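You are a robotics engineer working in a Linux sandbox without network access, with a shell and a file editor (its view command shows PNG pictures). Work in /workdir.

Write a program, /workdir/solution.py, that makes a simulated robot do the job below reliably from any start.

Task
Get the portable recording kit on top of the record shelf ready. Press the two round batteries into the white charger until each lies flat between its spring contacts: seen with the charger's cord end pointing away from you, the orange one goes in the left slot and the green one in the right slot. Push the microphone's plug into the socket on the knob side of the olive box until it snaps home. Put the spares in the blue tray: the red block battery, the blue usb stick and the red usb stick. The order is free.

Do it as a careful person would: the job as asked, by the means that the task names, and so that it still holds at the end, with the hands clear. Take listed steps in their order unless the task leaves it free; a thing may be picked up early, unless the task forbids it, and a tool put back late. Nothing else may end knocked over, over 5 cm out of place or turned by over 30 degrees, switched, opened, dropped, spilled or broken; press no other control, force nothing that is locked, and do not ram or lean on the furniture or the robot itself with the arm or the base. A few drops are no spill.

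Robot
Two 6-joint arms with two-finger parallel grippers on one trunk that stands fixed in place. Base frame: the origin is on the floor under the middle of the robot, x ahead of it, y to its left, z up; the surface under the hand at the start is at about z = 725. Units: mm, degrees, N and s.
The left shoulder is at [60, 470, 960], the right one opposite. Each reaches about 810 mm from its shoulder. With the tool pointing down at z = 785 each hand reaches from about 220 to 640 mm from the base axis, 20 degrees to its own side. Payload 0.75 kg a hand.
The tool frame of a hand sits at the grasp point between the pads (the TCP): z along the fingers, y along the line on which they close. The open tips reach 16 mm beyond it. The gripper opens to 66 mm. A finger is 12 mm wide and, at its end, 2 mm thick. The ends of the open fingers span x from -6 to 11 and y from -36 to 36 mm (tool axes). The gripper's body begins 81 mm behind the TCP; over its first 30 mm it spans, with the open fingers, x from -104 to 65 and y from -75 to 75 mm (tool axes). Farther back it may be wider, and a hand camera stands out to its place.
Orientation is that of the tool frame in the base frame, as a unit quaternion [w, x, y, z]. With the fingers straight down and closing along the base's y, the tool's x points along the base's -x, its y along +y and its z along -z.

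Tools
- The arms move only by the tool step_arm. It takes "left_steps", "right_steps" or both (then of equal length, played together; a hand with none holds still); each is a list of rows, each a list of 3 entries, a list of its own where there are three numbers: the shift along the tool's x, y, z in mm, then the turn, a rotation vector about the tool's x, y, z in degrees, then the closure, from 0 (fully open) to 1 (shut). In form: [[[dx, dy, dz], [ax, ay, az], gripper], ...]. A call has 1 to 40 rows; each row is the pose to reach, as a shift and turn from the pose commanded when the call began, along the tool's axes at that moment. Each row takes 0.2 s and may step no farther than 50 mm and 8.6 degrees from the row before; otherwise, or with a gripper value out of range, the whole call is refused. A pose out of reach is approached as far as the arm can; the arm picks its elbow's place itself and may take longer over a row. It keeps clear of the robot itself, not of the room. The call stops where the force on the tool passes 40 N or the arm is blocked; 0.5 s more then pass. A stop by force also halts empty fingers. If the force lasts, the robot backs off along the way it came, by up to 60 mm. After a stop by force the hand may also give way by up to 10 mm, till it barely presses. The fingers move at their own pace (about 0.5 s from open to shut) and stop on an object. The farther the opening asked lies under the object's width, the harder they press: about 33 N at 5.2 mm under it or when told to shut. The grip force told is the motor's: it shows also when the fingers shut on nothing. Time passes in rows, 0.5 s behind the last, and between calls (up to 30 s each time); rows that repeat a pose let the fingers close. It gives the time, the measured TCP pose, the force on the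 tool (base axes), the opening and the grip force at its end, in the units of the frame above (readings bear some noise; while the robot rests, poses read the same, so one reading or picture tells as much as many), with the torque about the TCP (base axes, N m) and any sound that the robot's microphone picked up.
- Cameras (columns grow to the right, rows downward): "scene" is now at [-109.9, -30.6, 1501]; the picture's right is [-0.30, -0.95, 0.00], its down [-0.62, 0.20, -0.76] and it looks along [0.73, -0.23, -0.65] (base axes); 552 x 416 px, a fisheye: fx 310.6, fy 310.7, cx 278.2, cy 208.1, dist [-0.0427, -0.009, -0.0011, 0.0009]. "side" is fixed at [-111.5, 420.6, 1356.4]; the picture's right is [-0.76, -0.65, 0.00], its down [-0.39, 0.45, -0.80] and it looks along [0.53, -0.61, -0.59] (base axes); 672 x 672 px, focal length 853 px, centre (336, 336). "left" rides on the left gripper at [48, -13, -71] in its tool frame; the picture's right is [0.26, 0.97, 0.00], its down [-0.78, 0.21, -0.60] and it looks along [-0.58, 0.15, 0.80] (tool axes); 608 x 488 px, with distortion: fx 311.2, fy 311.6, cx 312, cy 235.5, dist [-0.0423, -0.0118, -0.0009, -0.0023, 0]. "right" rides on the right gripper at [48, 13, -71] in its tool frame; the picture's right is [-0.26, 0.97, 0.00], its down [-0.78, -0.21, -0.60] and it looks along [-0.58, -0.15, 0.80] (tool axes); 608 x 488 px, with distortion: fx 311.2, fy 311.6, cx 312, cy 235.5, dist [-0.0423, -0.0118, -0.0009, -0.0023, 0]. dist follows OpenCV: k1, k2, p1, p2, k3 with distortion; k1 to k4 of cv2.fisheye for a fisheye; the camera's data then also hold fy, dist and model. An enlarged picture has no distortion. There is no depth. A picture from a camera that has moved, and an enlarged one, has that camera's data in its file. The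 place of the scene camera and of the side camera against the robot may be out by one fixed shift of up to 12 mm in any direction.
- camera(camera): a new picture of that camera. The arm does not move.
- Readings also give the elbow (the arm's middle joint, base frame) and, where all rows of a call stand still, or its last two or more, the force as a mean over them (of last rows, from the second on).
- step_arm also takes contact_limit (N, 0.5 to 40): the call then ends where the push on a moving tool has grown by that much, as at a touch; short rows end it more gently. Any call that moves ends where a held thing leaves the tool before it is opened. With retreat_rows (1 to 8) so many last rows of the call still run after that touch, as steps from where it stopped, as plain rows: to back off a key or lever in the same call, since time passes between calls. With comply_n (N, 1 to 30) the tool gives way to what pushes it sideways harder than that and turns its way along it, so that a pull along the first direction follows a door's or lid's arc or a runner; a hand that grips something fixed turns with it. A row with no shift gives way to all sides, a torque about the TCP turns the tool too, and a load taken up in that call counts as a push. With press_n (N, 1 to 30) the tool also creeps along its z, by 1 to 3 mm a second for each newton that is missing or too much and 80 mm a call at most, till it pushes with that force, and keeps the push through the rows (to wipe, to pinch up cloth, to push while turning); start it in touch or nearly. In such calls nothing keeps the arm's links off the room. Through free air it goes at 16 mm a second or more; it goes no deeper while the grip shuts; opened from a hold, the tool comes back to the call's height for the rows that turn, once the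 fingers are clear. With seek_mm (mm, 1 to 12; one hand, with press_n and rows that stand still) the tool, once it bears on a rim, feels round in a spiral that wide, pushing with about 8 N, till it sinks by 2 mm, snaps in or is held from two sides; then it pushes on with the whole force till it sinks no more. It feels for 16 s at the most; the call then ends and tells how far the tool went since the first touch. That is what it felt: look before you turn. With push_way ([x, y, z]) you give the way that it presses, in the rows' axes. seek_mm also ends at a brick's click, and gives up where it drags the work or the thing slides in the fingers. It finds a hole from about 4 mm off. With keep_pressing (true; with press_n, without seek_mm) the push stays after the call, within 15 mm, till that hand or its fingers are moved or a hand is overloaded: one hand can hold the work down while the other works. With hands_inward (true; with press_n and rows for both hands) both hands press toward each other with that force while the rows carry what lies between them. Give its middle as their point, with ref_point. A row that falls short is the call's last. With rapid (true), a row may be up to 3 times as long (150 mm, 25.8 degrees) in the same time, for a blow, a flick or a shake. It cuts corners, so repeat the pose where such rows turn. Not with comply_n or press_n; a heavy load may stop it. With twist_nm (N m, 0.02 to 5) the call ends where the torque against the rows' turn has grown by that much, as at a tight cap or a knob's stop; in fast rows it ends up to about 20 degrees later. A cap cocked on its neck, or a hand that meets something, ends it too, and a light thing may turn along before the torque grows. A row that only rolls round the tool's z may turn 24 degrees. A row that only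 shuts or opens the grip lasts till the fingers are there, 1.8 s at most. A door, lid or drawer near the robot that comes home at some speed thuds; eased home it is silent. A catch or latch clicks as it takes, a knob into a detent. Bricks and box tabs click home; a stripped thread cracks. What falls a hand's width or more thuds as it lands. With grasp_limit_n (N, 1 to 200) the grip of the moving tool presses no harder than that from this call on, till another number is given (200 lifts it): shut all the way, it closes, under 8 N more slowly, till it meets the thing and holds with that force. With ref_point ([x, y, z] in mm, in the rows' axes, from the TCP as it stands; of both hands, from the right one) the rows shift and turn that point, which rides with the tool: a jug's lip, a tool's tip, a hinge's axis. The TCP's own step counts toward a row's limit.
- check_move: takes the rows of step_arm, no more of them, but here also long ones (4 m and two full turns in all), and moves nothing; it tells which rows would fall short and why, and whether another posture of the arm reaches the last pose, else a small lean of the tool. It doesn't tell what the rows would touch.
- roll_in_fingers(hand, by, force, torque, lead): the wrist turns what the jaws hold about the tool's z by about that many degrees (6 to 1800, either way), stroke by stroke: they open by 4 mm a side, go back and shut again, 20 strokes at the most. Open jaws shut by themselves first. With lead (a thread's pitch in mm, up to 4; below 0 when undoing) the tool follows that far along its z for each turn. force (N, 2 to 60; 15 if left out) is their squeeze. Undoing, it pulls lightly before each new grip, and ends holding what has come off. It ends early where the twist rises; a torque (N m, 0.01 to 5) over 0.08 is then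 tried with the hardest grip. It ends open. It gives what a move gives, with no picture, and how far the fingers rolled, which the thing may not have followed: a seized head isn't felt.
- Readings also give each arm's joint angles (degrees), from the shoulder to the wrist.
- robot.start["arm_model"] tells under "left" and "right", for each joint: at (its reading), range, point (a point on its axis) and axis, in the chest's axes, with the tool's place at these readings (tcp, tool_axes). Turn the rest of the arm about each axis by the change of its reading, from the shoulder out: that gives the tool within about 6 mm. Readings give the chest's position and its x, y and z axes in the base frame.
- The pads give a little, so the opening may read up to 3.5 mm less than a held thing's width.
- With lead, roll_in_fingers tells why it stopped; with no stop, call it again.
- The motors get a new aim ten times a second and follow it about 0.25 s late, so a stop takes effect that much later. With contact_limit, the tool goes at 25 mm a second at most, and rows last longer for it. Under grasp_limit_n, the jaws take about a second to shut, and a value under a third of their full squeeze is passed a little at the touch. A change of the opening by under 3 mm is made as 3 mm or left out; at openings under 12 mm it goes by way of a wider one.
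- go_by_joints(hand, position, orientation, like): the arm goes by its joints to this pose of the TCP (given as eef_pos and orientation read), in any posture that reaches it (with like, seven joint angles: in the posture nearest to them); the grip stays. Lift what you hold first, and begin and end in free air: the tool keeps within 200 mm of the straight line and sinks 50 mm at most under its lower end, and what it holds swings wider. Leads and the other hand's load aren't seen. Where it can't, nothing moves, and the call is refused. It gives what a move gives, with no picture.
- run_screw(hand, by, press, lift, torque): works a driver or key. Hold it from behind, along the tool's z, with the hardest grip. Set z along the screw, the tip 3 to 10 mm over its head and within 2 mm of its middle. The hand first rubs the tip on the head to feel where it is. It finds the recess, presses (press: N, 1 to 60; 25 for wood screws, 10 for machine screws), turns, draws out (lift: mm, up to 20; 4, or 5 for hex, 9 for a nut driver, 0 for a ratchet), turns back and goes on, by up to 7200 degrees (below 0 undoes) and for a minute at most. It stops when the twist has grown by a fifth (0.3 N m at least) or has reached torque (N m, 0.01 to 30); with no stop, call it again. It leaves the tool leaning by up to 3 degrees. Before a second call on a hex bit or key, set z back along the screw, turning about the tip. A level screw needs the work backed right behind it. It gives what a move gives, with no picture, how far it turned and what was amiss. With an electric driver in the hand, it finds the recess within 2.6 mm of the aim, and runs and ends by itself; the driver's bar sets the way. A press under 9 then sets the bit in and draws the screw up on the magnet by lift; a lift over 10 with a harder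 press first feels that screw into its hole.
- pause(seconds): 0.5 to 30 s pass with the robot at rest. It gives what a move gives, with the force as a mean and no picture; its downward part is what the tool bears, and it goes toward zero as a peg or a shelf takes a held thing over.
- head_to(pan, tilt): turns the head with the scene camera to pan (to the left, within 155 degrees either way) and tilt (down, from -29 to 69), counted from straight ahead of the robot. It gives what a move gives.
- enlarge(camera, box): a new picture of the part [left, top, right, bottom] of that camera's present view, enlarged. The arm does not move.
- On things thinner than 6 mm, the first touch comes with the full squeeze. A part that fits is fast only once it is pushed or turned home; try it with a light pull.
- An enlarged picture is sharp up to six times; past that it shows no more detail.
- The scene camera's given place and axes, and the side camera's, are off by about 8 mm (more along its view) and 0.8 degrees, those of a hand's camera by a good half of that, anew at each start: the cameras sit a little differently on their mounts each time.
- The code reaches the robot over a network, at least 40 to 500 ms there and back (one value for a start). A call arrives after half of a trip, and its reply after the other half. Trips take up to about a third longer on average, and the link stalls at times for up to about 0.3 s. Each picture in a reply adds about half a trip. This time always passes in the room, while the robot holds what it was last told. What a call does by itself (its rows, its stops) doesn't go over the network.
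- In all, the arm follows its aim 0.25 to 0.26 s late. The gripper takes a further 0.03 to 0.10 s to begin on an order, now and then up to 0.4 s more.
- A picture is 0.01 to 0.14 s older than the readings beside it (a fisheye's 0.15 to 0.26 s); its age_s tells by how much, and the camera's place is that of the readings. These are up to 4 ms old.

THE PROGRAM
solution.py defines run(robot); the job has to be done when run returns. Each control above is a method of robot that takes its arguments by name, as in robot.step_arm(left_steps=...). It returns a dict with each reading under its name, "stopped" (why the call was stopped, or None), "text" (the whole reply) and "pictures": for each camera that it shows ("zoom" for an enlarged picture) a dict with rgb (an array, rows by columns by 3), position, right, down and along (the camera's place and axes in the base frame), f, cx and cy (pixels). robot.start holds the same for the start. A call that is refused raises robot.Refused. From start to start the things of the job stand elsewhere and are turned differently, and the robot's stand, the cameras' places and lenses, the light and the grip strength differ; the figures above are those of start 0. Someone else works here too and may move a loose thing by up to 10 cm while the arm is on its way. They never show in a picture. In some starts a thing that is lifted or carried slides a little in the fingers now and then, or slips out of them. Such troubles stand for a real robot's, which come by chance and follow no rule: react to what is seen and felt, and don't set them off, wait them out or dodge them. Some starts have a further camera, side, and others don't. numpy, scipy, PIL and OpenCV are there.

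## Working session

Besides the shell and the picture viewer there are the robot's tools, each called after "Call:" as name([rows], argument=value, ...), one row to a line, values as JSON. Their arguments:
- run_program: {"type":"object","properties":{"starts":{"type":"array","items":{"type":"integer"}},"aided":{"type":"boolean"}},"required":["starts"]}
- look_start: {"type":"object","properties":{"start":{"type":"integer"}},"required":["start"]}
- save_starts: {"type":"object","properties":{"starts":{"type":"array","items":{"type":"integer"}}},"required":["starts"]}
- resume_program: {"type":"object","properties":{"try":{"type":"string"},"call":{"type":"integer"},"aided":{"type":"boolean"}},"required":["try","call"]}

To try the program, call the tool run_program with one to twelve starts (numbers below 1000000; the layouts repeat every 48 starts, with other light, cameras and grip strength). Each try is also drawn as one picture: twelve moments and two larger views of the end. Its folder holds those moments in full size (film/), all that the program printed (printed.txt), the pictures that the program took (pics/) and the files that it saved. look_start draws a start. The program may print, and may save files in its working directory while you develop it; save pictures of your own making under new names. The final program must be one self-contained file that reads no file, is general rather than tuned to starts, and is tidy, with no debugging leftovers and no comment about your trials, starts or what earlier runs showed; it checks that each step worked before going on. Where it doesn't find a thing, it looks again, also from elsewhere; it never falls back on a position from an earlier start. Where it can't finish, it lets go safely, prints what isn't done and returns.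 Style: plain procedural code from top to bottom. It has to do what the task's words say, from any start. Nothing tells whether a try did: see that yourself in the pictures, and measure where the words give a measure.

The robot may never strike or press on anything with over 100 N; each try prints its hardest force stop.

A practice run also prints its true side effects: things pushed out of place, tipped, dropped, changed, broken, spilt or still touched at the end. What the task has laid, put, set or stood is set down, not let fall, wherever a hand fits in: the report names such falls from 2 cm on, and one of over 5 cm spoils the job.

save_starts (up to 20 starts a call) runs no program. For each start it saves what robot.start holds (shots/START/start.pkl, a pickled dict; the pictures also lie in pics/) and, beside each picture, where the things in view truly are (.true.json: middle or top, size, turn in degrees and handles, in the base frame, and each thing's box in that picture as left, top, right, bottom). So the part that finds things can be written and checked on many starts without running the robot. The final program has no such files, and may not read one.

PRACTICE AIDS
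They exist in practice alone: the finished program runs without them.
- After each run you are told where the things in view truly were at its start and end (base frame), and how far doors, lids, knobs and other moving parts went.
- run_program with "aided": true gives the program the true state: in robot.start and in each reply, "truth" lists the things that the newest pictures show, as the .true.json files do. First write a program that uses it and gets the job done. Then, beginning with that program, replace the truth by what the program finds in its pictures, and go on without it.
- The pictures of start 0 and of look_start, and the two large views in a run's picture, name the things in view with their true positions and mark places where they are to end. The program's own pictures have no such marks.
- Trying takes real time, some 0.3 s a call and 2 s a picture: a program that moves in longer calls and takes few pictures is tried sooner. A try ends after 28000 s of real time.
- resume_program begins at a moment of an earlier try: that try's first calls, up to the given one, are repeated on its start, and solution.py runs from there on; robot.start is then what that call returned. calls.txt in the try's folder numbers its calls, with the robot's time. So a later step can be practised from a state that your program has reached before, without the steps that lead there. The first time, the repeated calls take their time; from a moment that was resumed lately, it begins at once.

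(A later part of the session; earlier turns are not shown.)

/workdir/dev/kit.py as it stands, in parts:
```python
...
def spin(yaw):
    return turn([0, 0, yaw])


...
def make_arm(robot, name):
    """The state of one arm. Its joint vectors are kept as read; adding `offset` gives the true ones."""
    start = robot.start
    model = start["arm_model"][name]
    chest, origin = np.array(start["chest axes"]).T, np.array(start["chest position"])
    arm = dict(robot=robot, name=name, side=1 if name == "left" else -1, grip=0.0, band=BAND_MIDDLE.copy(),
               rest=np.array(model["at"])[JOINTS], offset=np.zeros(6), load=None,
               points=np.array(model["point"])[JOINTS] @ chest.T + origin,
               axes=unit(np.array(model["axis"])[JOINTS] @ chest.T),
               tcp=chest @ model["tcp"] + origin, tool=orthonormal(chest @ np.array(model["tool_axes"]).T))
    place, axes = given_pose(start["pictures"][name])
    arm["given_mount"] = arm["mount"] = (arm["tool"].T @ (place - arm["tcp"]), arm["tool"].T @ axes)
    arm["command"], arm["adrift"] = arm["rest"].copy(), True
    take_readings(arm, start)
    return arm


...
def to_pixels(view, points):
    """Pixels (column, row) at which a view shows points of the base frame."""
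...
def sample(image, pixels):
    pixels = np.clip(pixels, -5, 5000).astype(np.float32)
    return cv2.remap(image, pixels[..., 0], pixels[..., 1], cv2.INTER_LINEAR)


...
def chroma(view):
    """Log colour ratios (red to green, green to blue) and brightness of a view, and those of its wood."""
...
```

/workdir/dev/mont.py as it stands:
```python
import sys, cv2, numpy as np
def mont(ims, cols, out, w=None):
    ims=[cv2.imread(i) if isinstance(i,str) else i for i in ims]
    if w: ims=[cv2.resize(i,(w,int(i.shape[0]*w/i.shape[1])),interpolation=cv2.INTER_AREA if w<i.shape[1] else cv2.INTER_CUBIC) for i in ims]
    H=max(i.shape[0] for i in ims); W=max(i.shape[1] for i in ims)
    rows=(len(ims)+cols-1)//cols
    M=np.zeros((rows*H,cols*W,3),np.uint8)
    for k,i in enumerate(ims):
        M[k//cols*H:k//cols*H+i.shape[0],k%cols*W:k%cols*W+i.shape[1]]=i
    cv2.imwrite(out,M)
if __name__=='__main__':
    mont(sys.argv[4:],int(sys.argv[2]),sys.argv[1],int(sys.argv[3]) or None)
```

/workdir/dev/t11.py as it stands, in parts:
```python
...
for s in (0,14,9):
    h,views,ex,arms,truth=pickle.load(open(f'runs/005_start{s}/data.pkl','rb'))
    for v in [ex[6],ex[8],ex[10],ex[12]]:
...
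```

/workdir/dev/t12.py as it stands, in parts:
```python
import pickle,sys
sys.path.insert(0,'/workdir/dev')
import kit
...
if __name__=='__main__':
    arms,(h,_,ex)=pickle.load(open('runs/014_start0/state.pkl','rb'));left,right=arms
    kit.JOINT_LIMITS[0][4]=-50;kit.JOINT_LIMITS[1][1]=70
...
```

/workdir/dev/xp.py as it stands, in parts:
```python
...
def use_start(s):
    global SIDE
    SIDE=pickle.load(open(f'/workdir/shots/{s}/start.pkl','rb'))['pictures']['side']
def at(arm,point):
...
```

View /workdir/view/m.png

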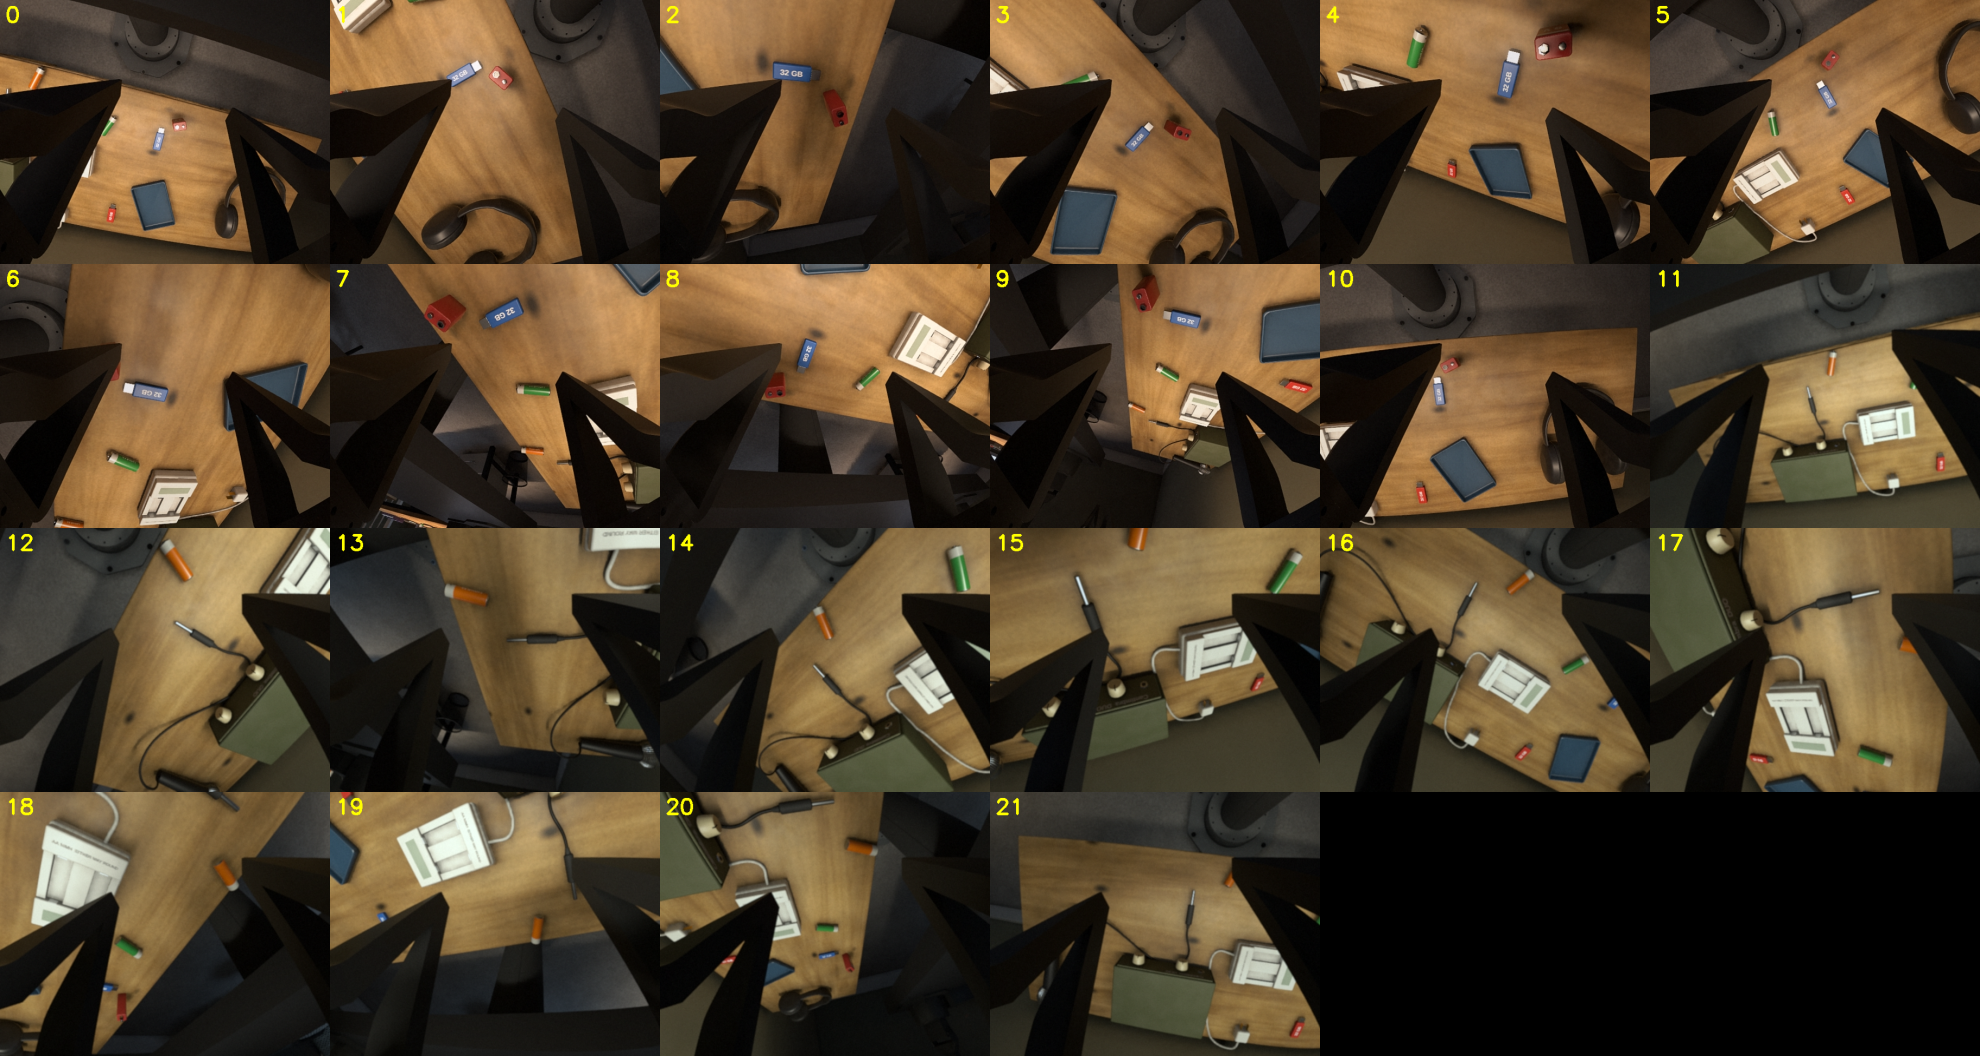

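```bash
cd /workdir; cat > dev/t13.py <<'E'
import pickle,sys
sys.path.insert(0,'/workdir/dev')
from kit import *
from mont import mont
arms,(h,views,ex)=pickle.load(open('runs/009_start0/state.pkl','rb'))
ims=[]
for k,v in enumerate(ex):
    im=v['rgb'][...,::-1].copy();cv2.putText(im,str(k),(10,40),0,1.3,(0,255,255),3);ims.append(im);print(v['rgb'].shape,v['place'].round(),v['focal'])
mont(ims,4,'view/m.png',500)
E
python3 dev/t13.py
```

```text
(488, 608, 3) [ 425. -123.  847.] [311.2 311.6]
(486, 608, 3) [ 425. -123.  847.] [1885.6 1885.6]
(488, 608, 3) [393. -96. 848.] [311.2 311.6]
(486, 608, 3) [393. -96. 848.] [1887.5 1887.5]
(488, 608, 3) [427. -11. 858.] [311.2 311.6]
(486, 608, 3) [427. -11. 858.] [1887.5 1887.5]
(488, 608, 3) [343. -44. 851.] [311.2 311.6]
(486, 608, 3) [343. -44. 851.] [1885.6 1885.6]
(488, 608, 3) [343. -15. 848.] [311.2 311.6]
(486, 608, 3) [343. -15. 848.] [1889.4 1889.4]
```

View /workdir/view/m.png

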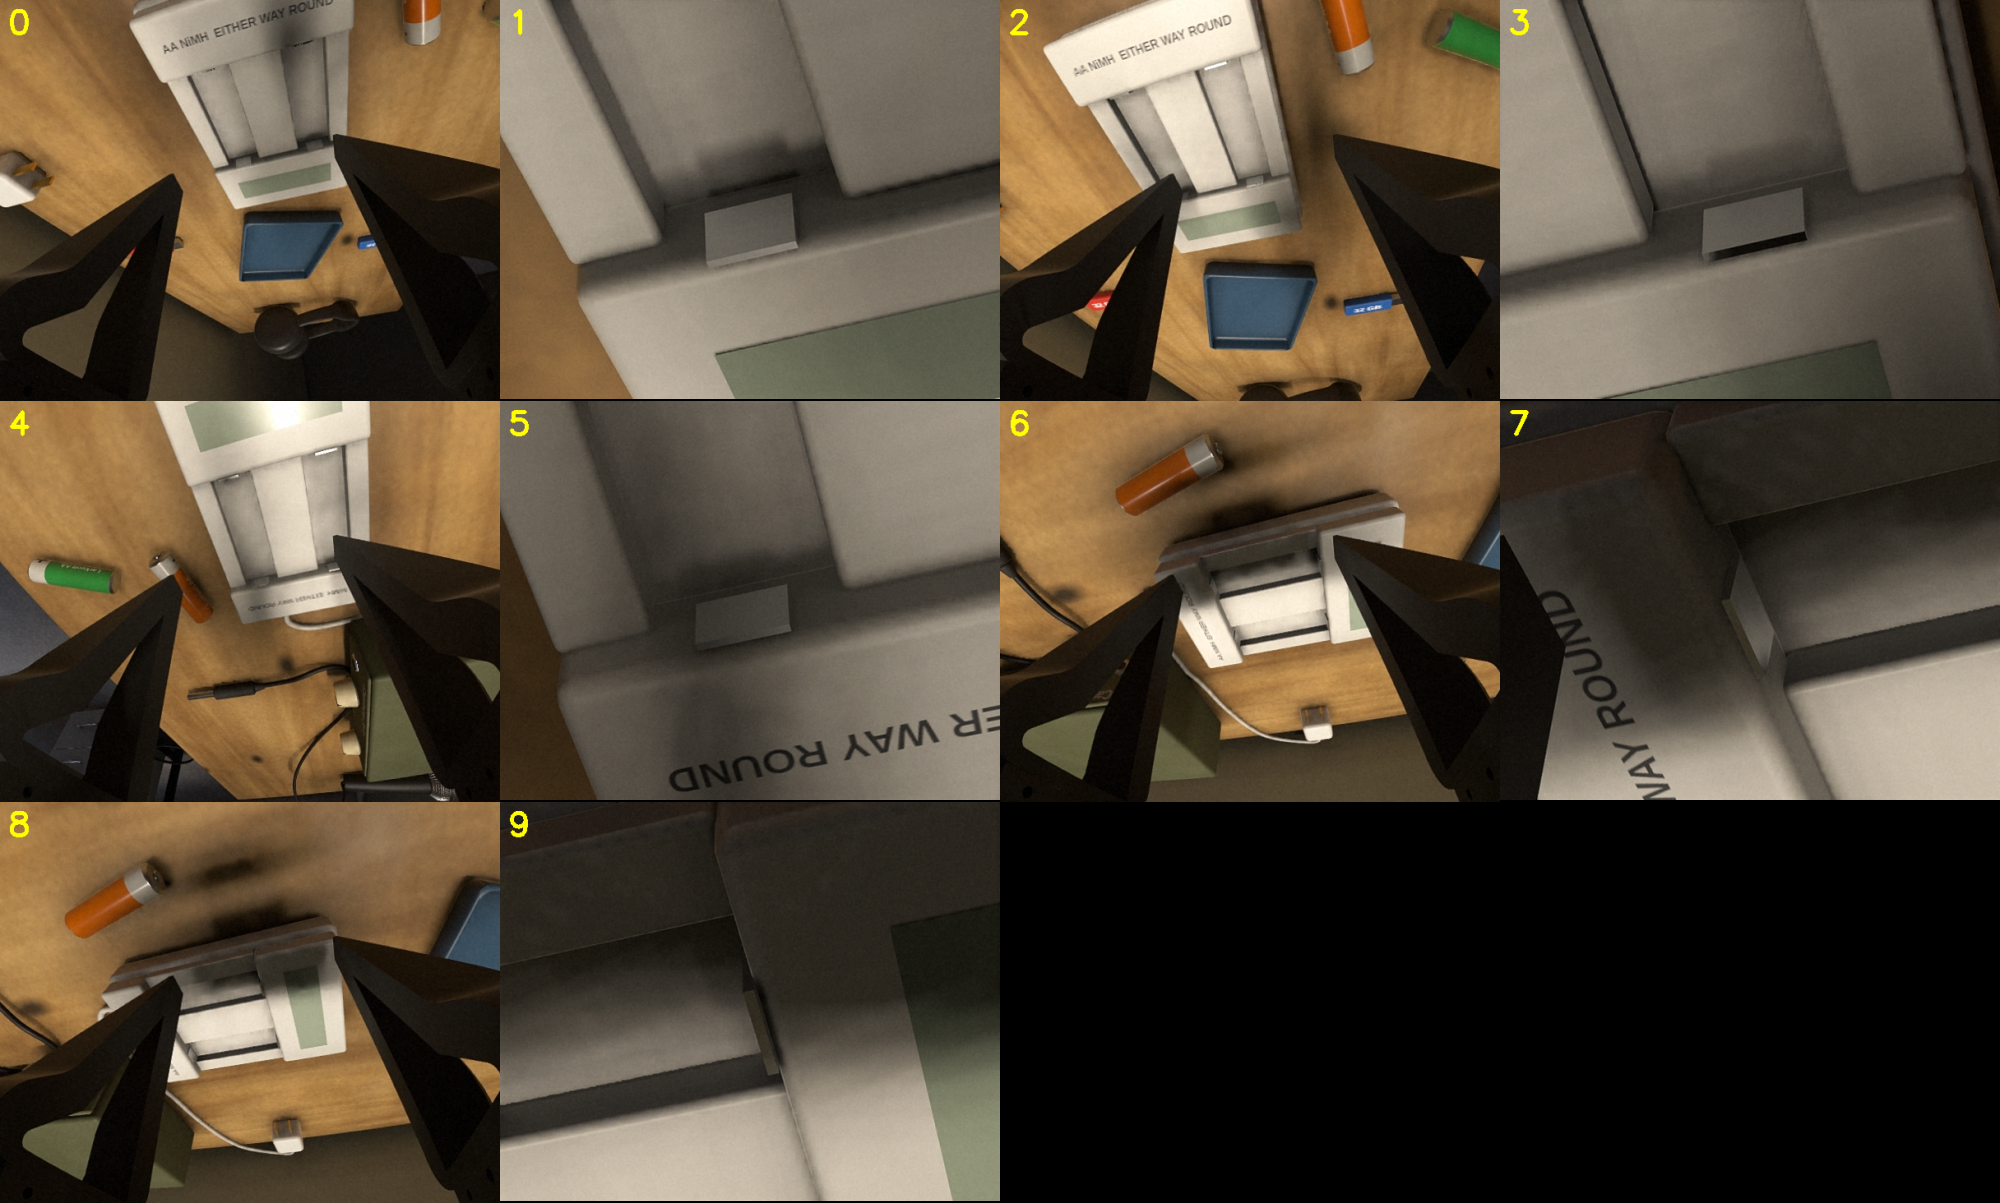

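```bash
cd /workdir; cat > dev/t14.py <<'E'
import pickle,sys,json
sys.path.insert(0,'/workdir/dev')
from kit import *
from mont import mont
np.set_printoptions(precision=2,suppress=True,linewidth=200)
crops={};W=[]
S=500
plot=np.zeros((900,1100,3),np.uint8)
for s in range(36):
    st=pickle.load(open(f'shots/{s}/start.pkl','rb'))
    for cam in('left','right'):
        import glob
        f=glob.glob(f'shots/{s}/pics/*{cam}.true.json')[0]
        d=json.load(open(f));d=d if isinstance(d,list) else d['things']
        v=dict(rgb=st['pictures'][cam]['rgb']);w,y,l=chroma(v);W.append(v['wood'])
        for t in d:
            if 'box' in t and any(k in t['name'] for k in('battery','usb','olive','plug')):
                a,b,c,e=t['box'];a=max(a,0);b=max(b,0)
                m=(l[b:e,a:c]>0.22)
                idx=np.argwhere(m)
                if len(idx)==0: continue
                idx=idx[np.random.permutation(len(idx))[:400]]+[b,a]
                for i,j in idx:
                    cv2.circle(plot,(int(500+300*w[i,j]),int(400-300*y[i,j])),1,v['rgb'][i,j][::-1].tolist(),-1)
for k in np.arange(-1.5,2,.5):
    cv2.line(plot,(int(500+300*k),0),(int(500+300*k),900),(70,70,70));cv2.line(plot,(0,int(400-300*k)),(1100,int(400-300*k)),(70,70,70))
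    cv2.putText(plot,str(k),(int(500+300*k),20),0,.6,(255,255,255));cv2.putText(plot,str(k),(0,int(400-300*k)),0,.6,(255,255,255))
cv2.imwrite('view/m.png',plot)
W=np.array(W);print(W.min(0),W.max(0),W.mean(0),W.std(0))
for s in (0,14,9):
    h,views,ex,arms,tr=pickle.load(open(f'runs/005_start{s}/data.pkl','rb'))
    for v in views: v.pop('warm',None);chroma(v)
    for part in(views[:11],views[11:]):
        A=np.array([v['wood'] for v in part]);print(s,A.mean(0),A.std(0))
E
python3 dev/t14.py
```

```text
[ 0.2   0.33 91.93] [  0.31   0.5  190.14] [  0.25   0.41 139.33] [ 0.02  0.03 21.34]
0 [  0.27   0.49 147.73] [ 0.01  0.02 13.86]
0 [  0.27   0.48 157.19] [ 0.01  0.02 10.66]
14 [  0.32   0.5  162.71] [ 0.01  0.01 12.89]
14 [  0.21   0.47 142.82] [ 0.01  0.01 13.19]
9 [  0.27   0.45 186.84] [ 0.01  0.03 20.23]
9 [  0.3    0.47 208.19] [ 0.02  0.03 16.38]
```

View /workdir/view/m.png

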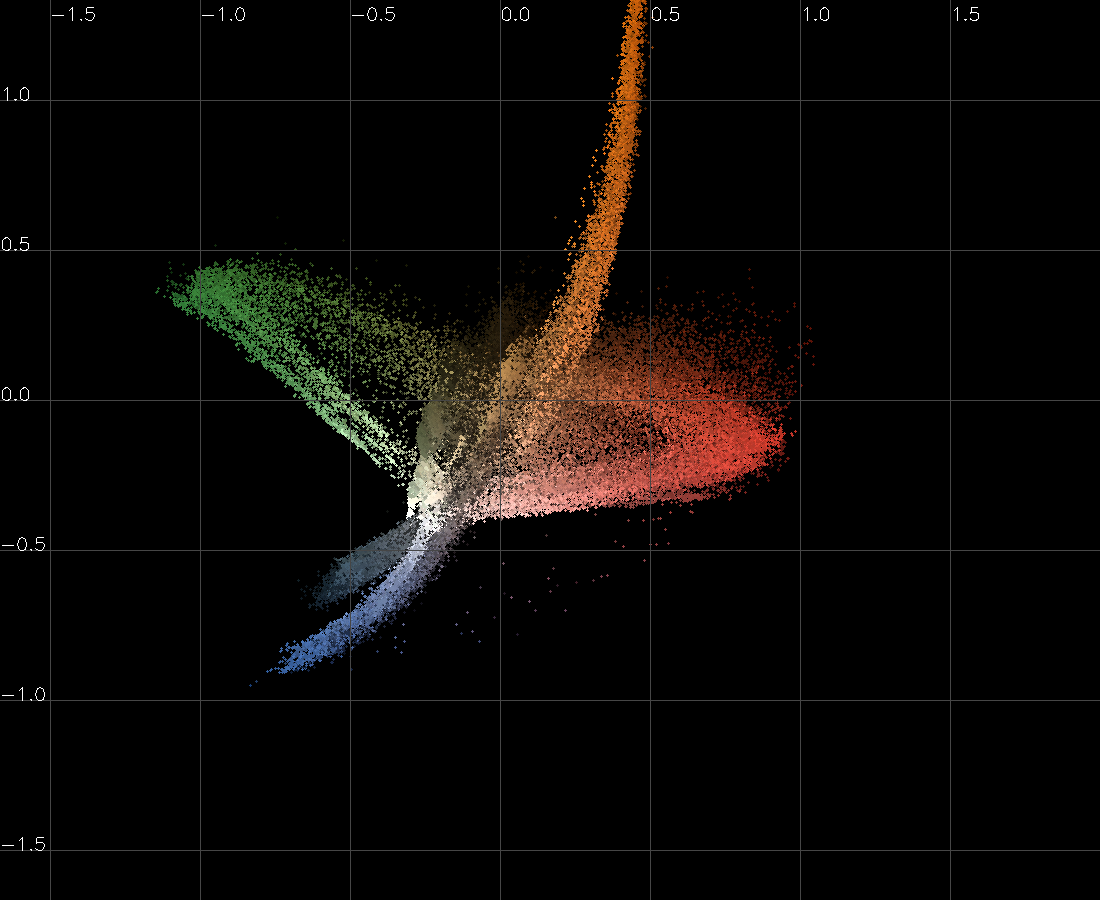

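```bash
cd /workdir; cat > dev/t15.py <<'E'
import pickle,sys,json
sys.path.insert(0,'/workdir/dev')
from kit import *
from mont import mont
def rect(v,c,yaw,z,w,h,s):
    u,vv=np.meshgrid(np.arange(-w/2,w/2,1/s),np.arange(h/2,-h/2,-1/s))
    P=np.stack([u,vv,0*u],-1)@spin(yaw).T+[c[0],c[1],z]
    im=sample(v['rgb'],to_pixels(v,P))[...,::-1].copy()
    for k in range(-int(w/20)*10,int(w/2)+1,10):
        x=int((k+w/2)*s);cv2.line(im,(x,0),(x,8),(0,255,255));cv2.line(im,(x,im.shape[0]//2-3),(x,im.shape[0]//2+3),(0,255,255))
    for k in range(-int(h/20)*10,int(h/2)+1,10):
        y=int((h/2-k)*s);cv2.line(im,(0,y),(8,y),(0,255,255));cv2.line(im,(im.shape[1]//2-3,y),(im.shape[1]//2+3,y),(0,255,255))
    return im
if __name__=='__main__':
    ims=[]
    for name,z in(('rechargeable',732),('usb',733),('block',770),('microphone plug',731)):
      C=[]
      for s in (0,14,9):
        h,views,ex,arms,tr=pickle.load(open(f'runs/005_start{s}/data.pkl','rb'))
        for t in tr:
            if name in t['name']:
                c=np.array(t['centre'])
                for v in views+[e if isinstance(e,dict) else e[-1] for e in ex]:
                    px=to_pixels(v,c);d=v['place']-c
                    if 60<px[0]<550 and 40<px[1]<(260 if v['focal'][0]<400 else 440):
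                        C.append((np.linalg.norm(d)/v['focal'][0]*(1+8*np.hypot(*d[:2])/d[2]),v,c,t['yaw']-(90 if name in('usb','microphone plug') else 0),h))
      C.sort(key=lambda a:a[0])
      for _,v,c,yaw,h in C[:4]: ims.append(rect(v,c,yaw,z+h-725,100,40,5));print(name,(v['place']-c).round(),v['focal'][0])
    mont(ims,4,'view/m.png')
E
python3 dev/t15.py
```

```text
rechargeable [-21.  20. 252.] 311.2
rechargeable [  9.  24. 366.] 311.2
rechargeable [ 39.   2. 299.] 311.2
rechargeable [ -8. -48. 219.] 311.2
usb [  1.  -5. 310.] 311.2
usb [-41.  20. 172.] 311.2
usb [-34.  38. 239.] 311.2
usb [-44.  -2. 320.] 311.2
block [-20.   8. 228.] 311.2
block [ 24.  -0. 219.] 311.2
block [-30. -12. 162.] 311.2
block [ 32.  12. 195.] 311.2
microphone plug [  3. -23. 194.] 311.2
microphone plug [  3.  43. 116.] 311.2
microphone plug [-37. -11. 175.] 311.2
microphone plug [-14.  48. 130.] 311.2
```

View /workdir/view/m.png

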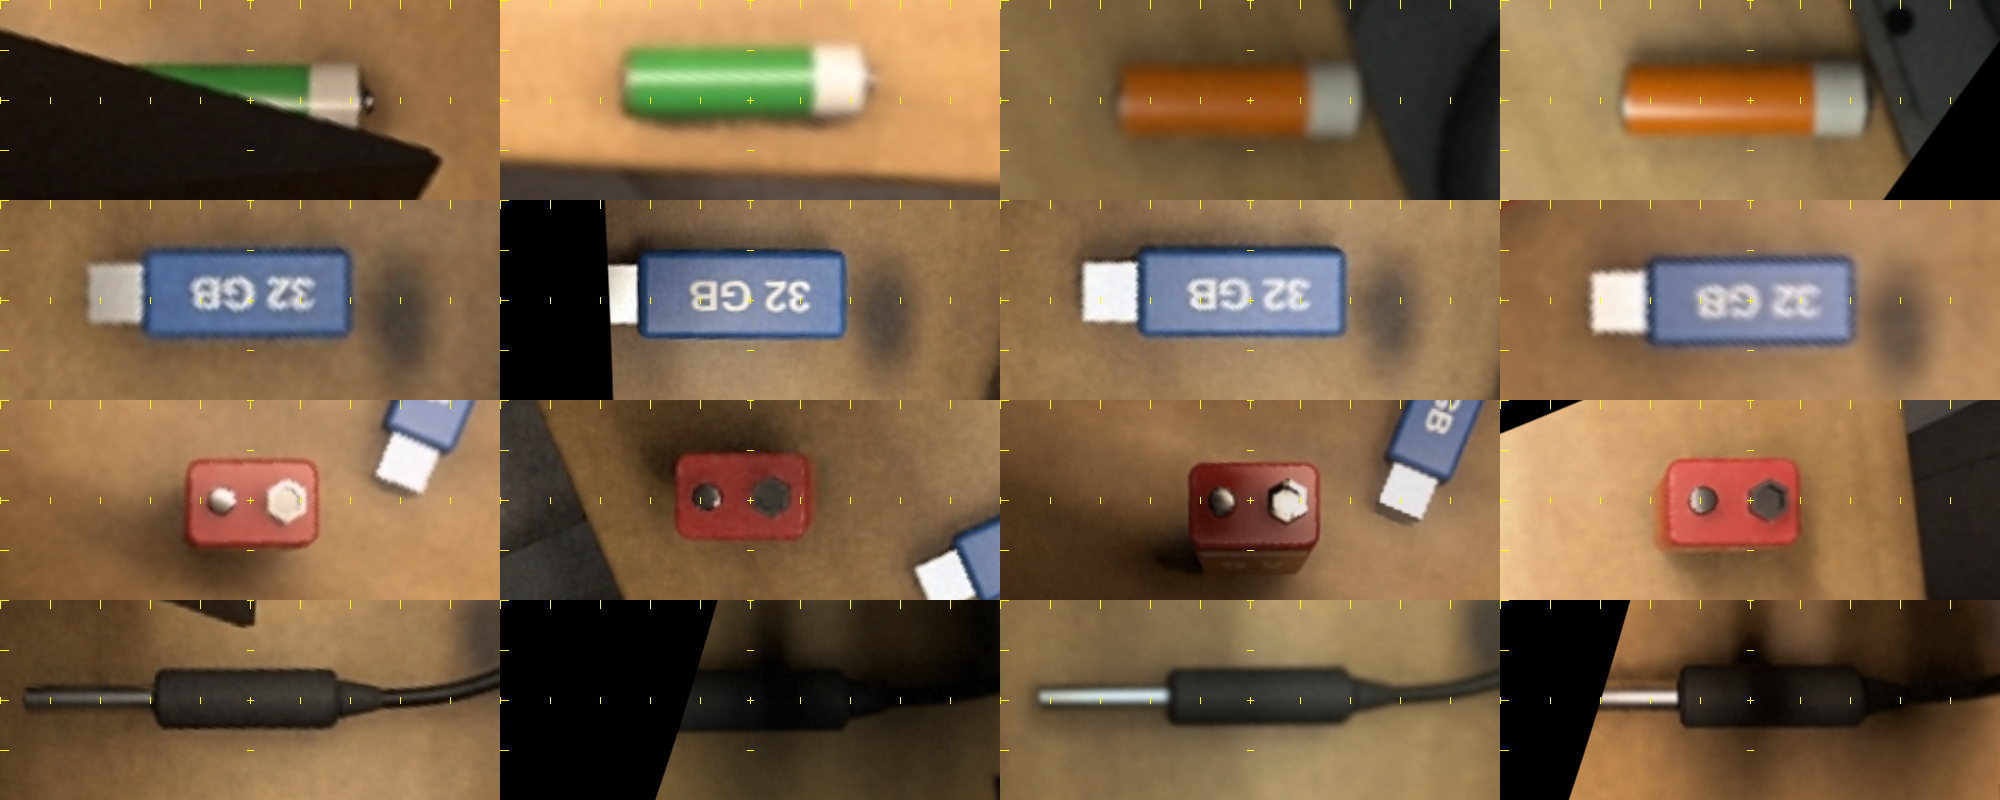

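```bash
cd /workdir; cat > dev/t16.py <<'E'
from t15 import *
arms,(h,views,ex)=pickle.load(open('runs/009_start0/state.pkl','rb'))
print(h)
c=np.array([430,-50.])
ims=[]
for v in (ex[2],ex[4],views[19]):
    print(v['place'])
    for z in (747,751,754):
        ims.append(rect(v,c,90,z+h-725,130,90,5))
mont(ims,3,'view/m.png')
E
python3 dev/t16.py
```

```text
725.1039247504084
[392.59853144 -96.44686931 848.3404888 ]
[426.93929779 -10.80329913 857.74292614]
[ 477.39841896 -177.34480213  978.48509239]
```

View /workdir/view/m.png

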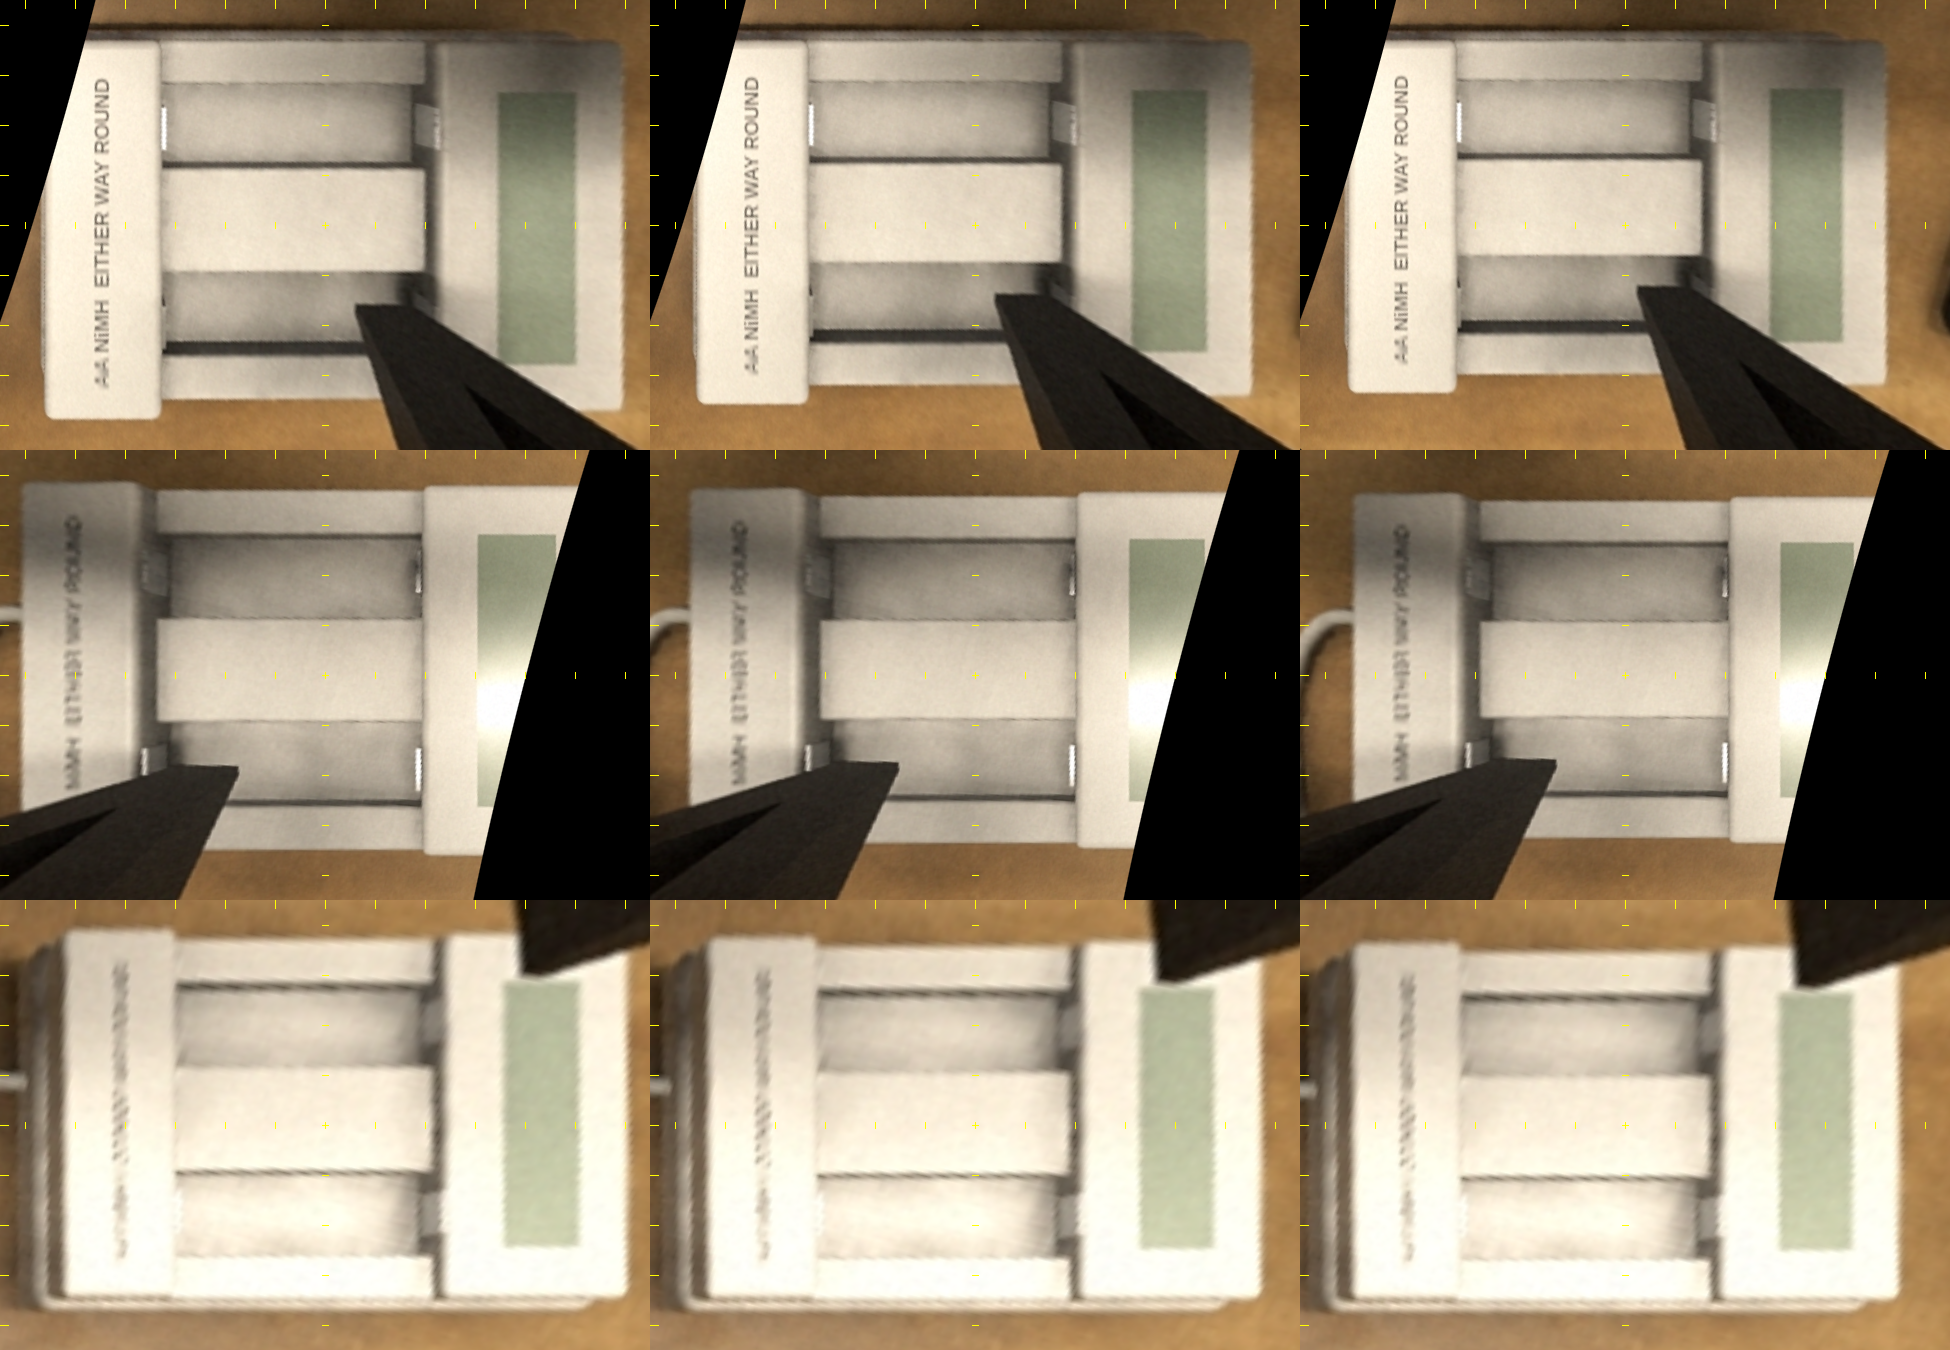

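```bash
cd /workdir; cat > dev/t17.py <<'E'
from t15 import *
arms,(h,_,ex)=pickle.load(open('runs/014_start0/state.pkl','rb'))
ims=[]
for k,v in enumerate(ex):
    im=v['rgb'][...,::-1].copy();im=np.clip(255*(im/255.)**.6,0,255).astype(np.uint8);cv2.putText(im,str(k),(10,40),0,1.3,(0,255,255),3);ims.append(im);print(v['place'].round(),v['focal'],v['gap'])
mont(ims,4,'view/m.png',500)
E
python3 dev/t17.py
```

```text
[ 443. -216.  847.] [311.2 311.6] 33.9
[ 443. -216.  847.] [926.5 926.5] 33.9
[ 439. -216.  841.] [311.2 311.6] 10.5
[ 297. -149.  846.] [311.2 311.6] 10.5
[ 306. -150.  810.] [311.2 311.6] 10.5
[ 306. -150.  810.] [1338.2 1338.2] 10.5
[334.  42. 874.] [311.2 311.6] 65.9
[334.  42. 874.] [1255.2 1255.2] 65.9
```

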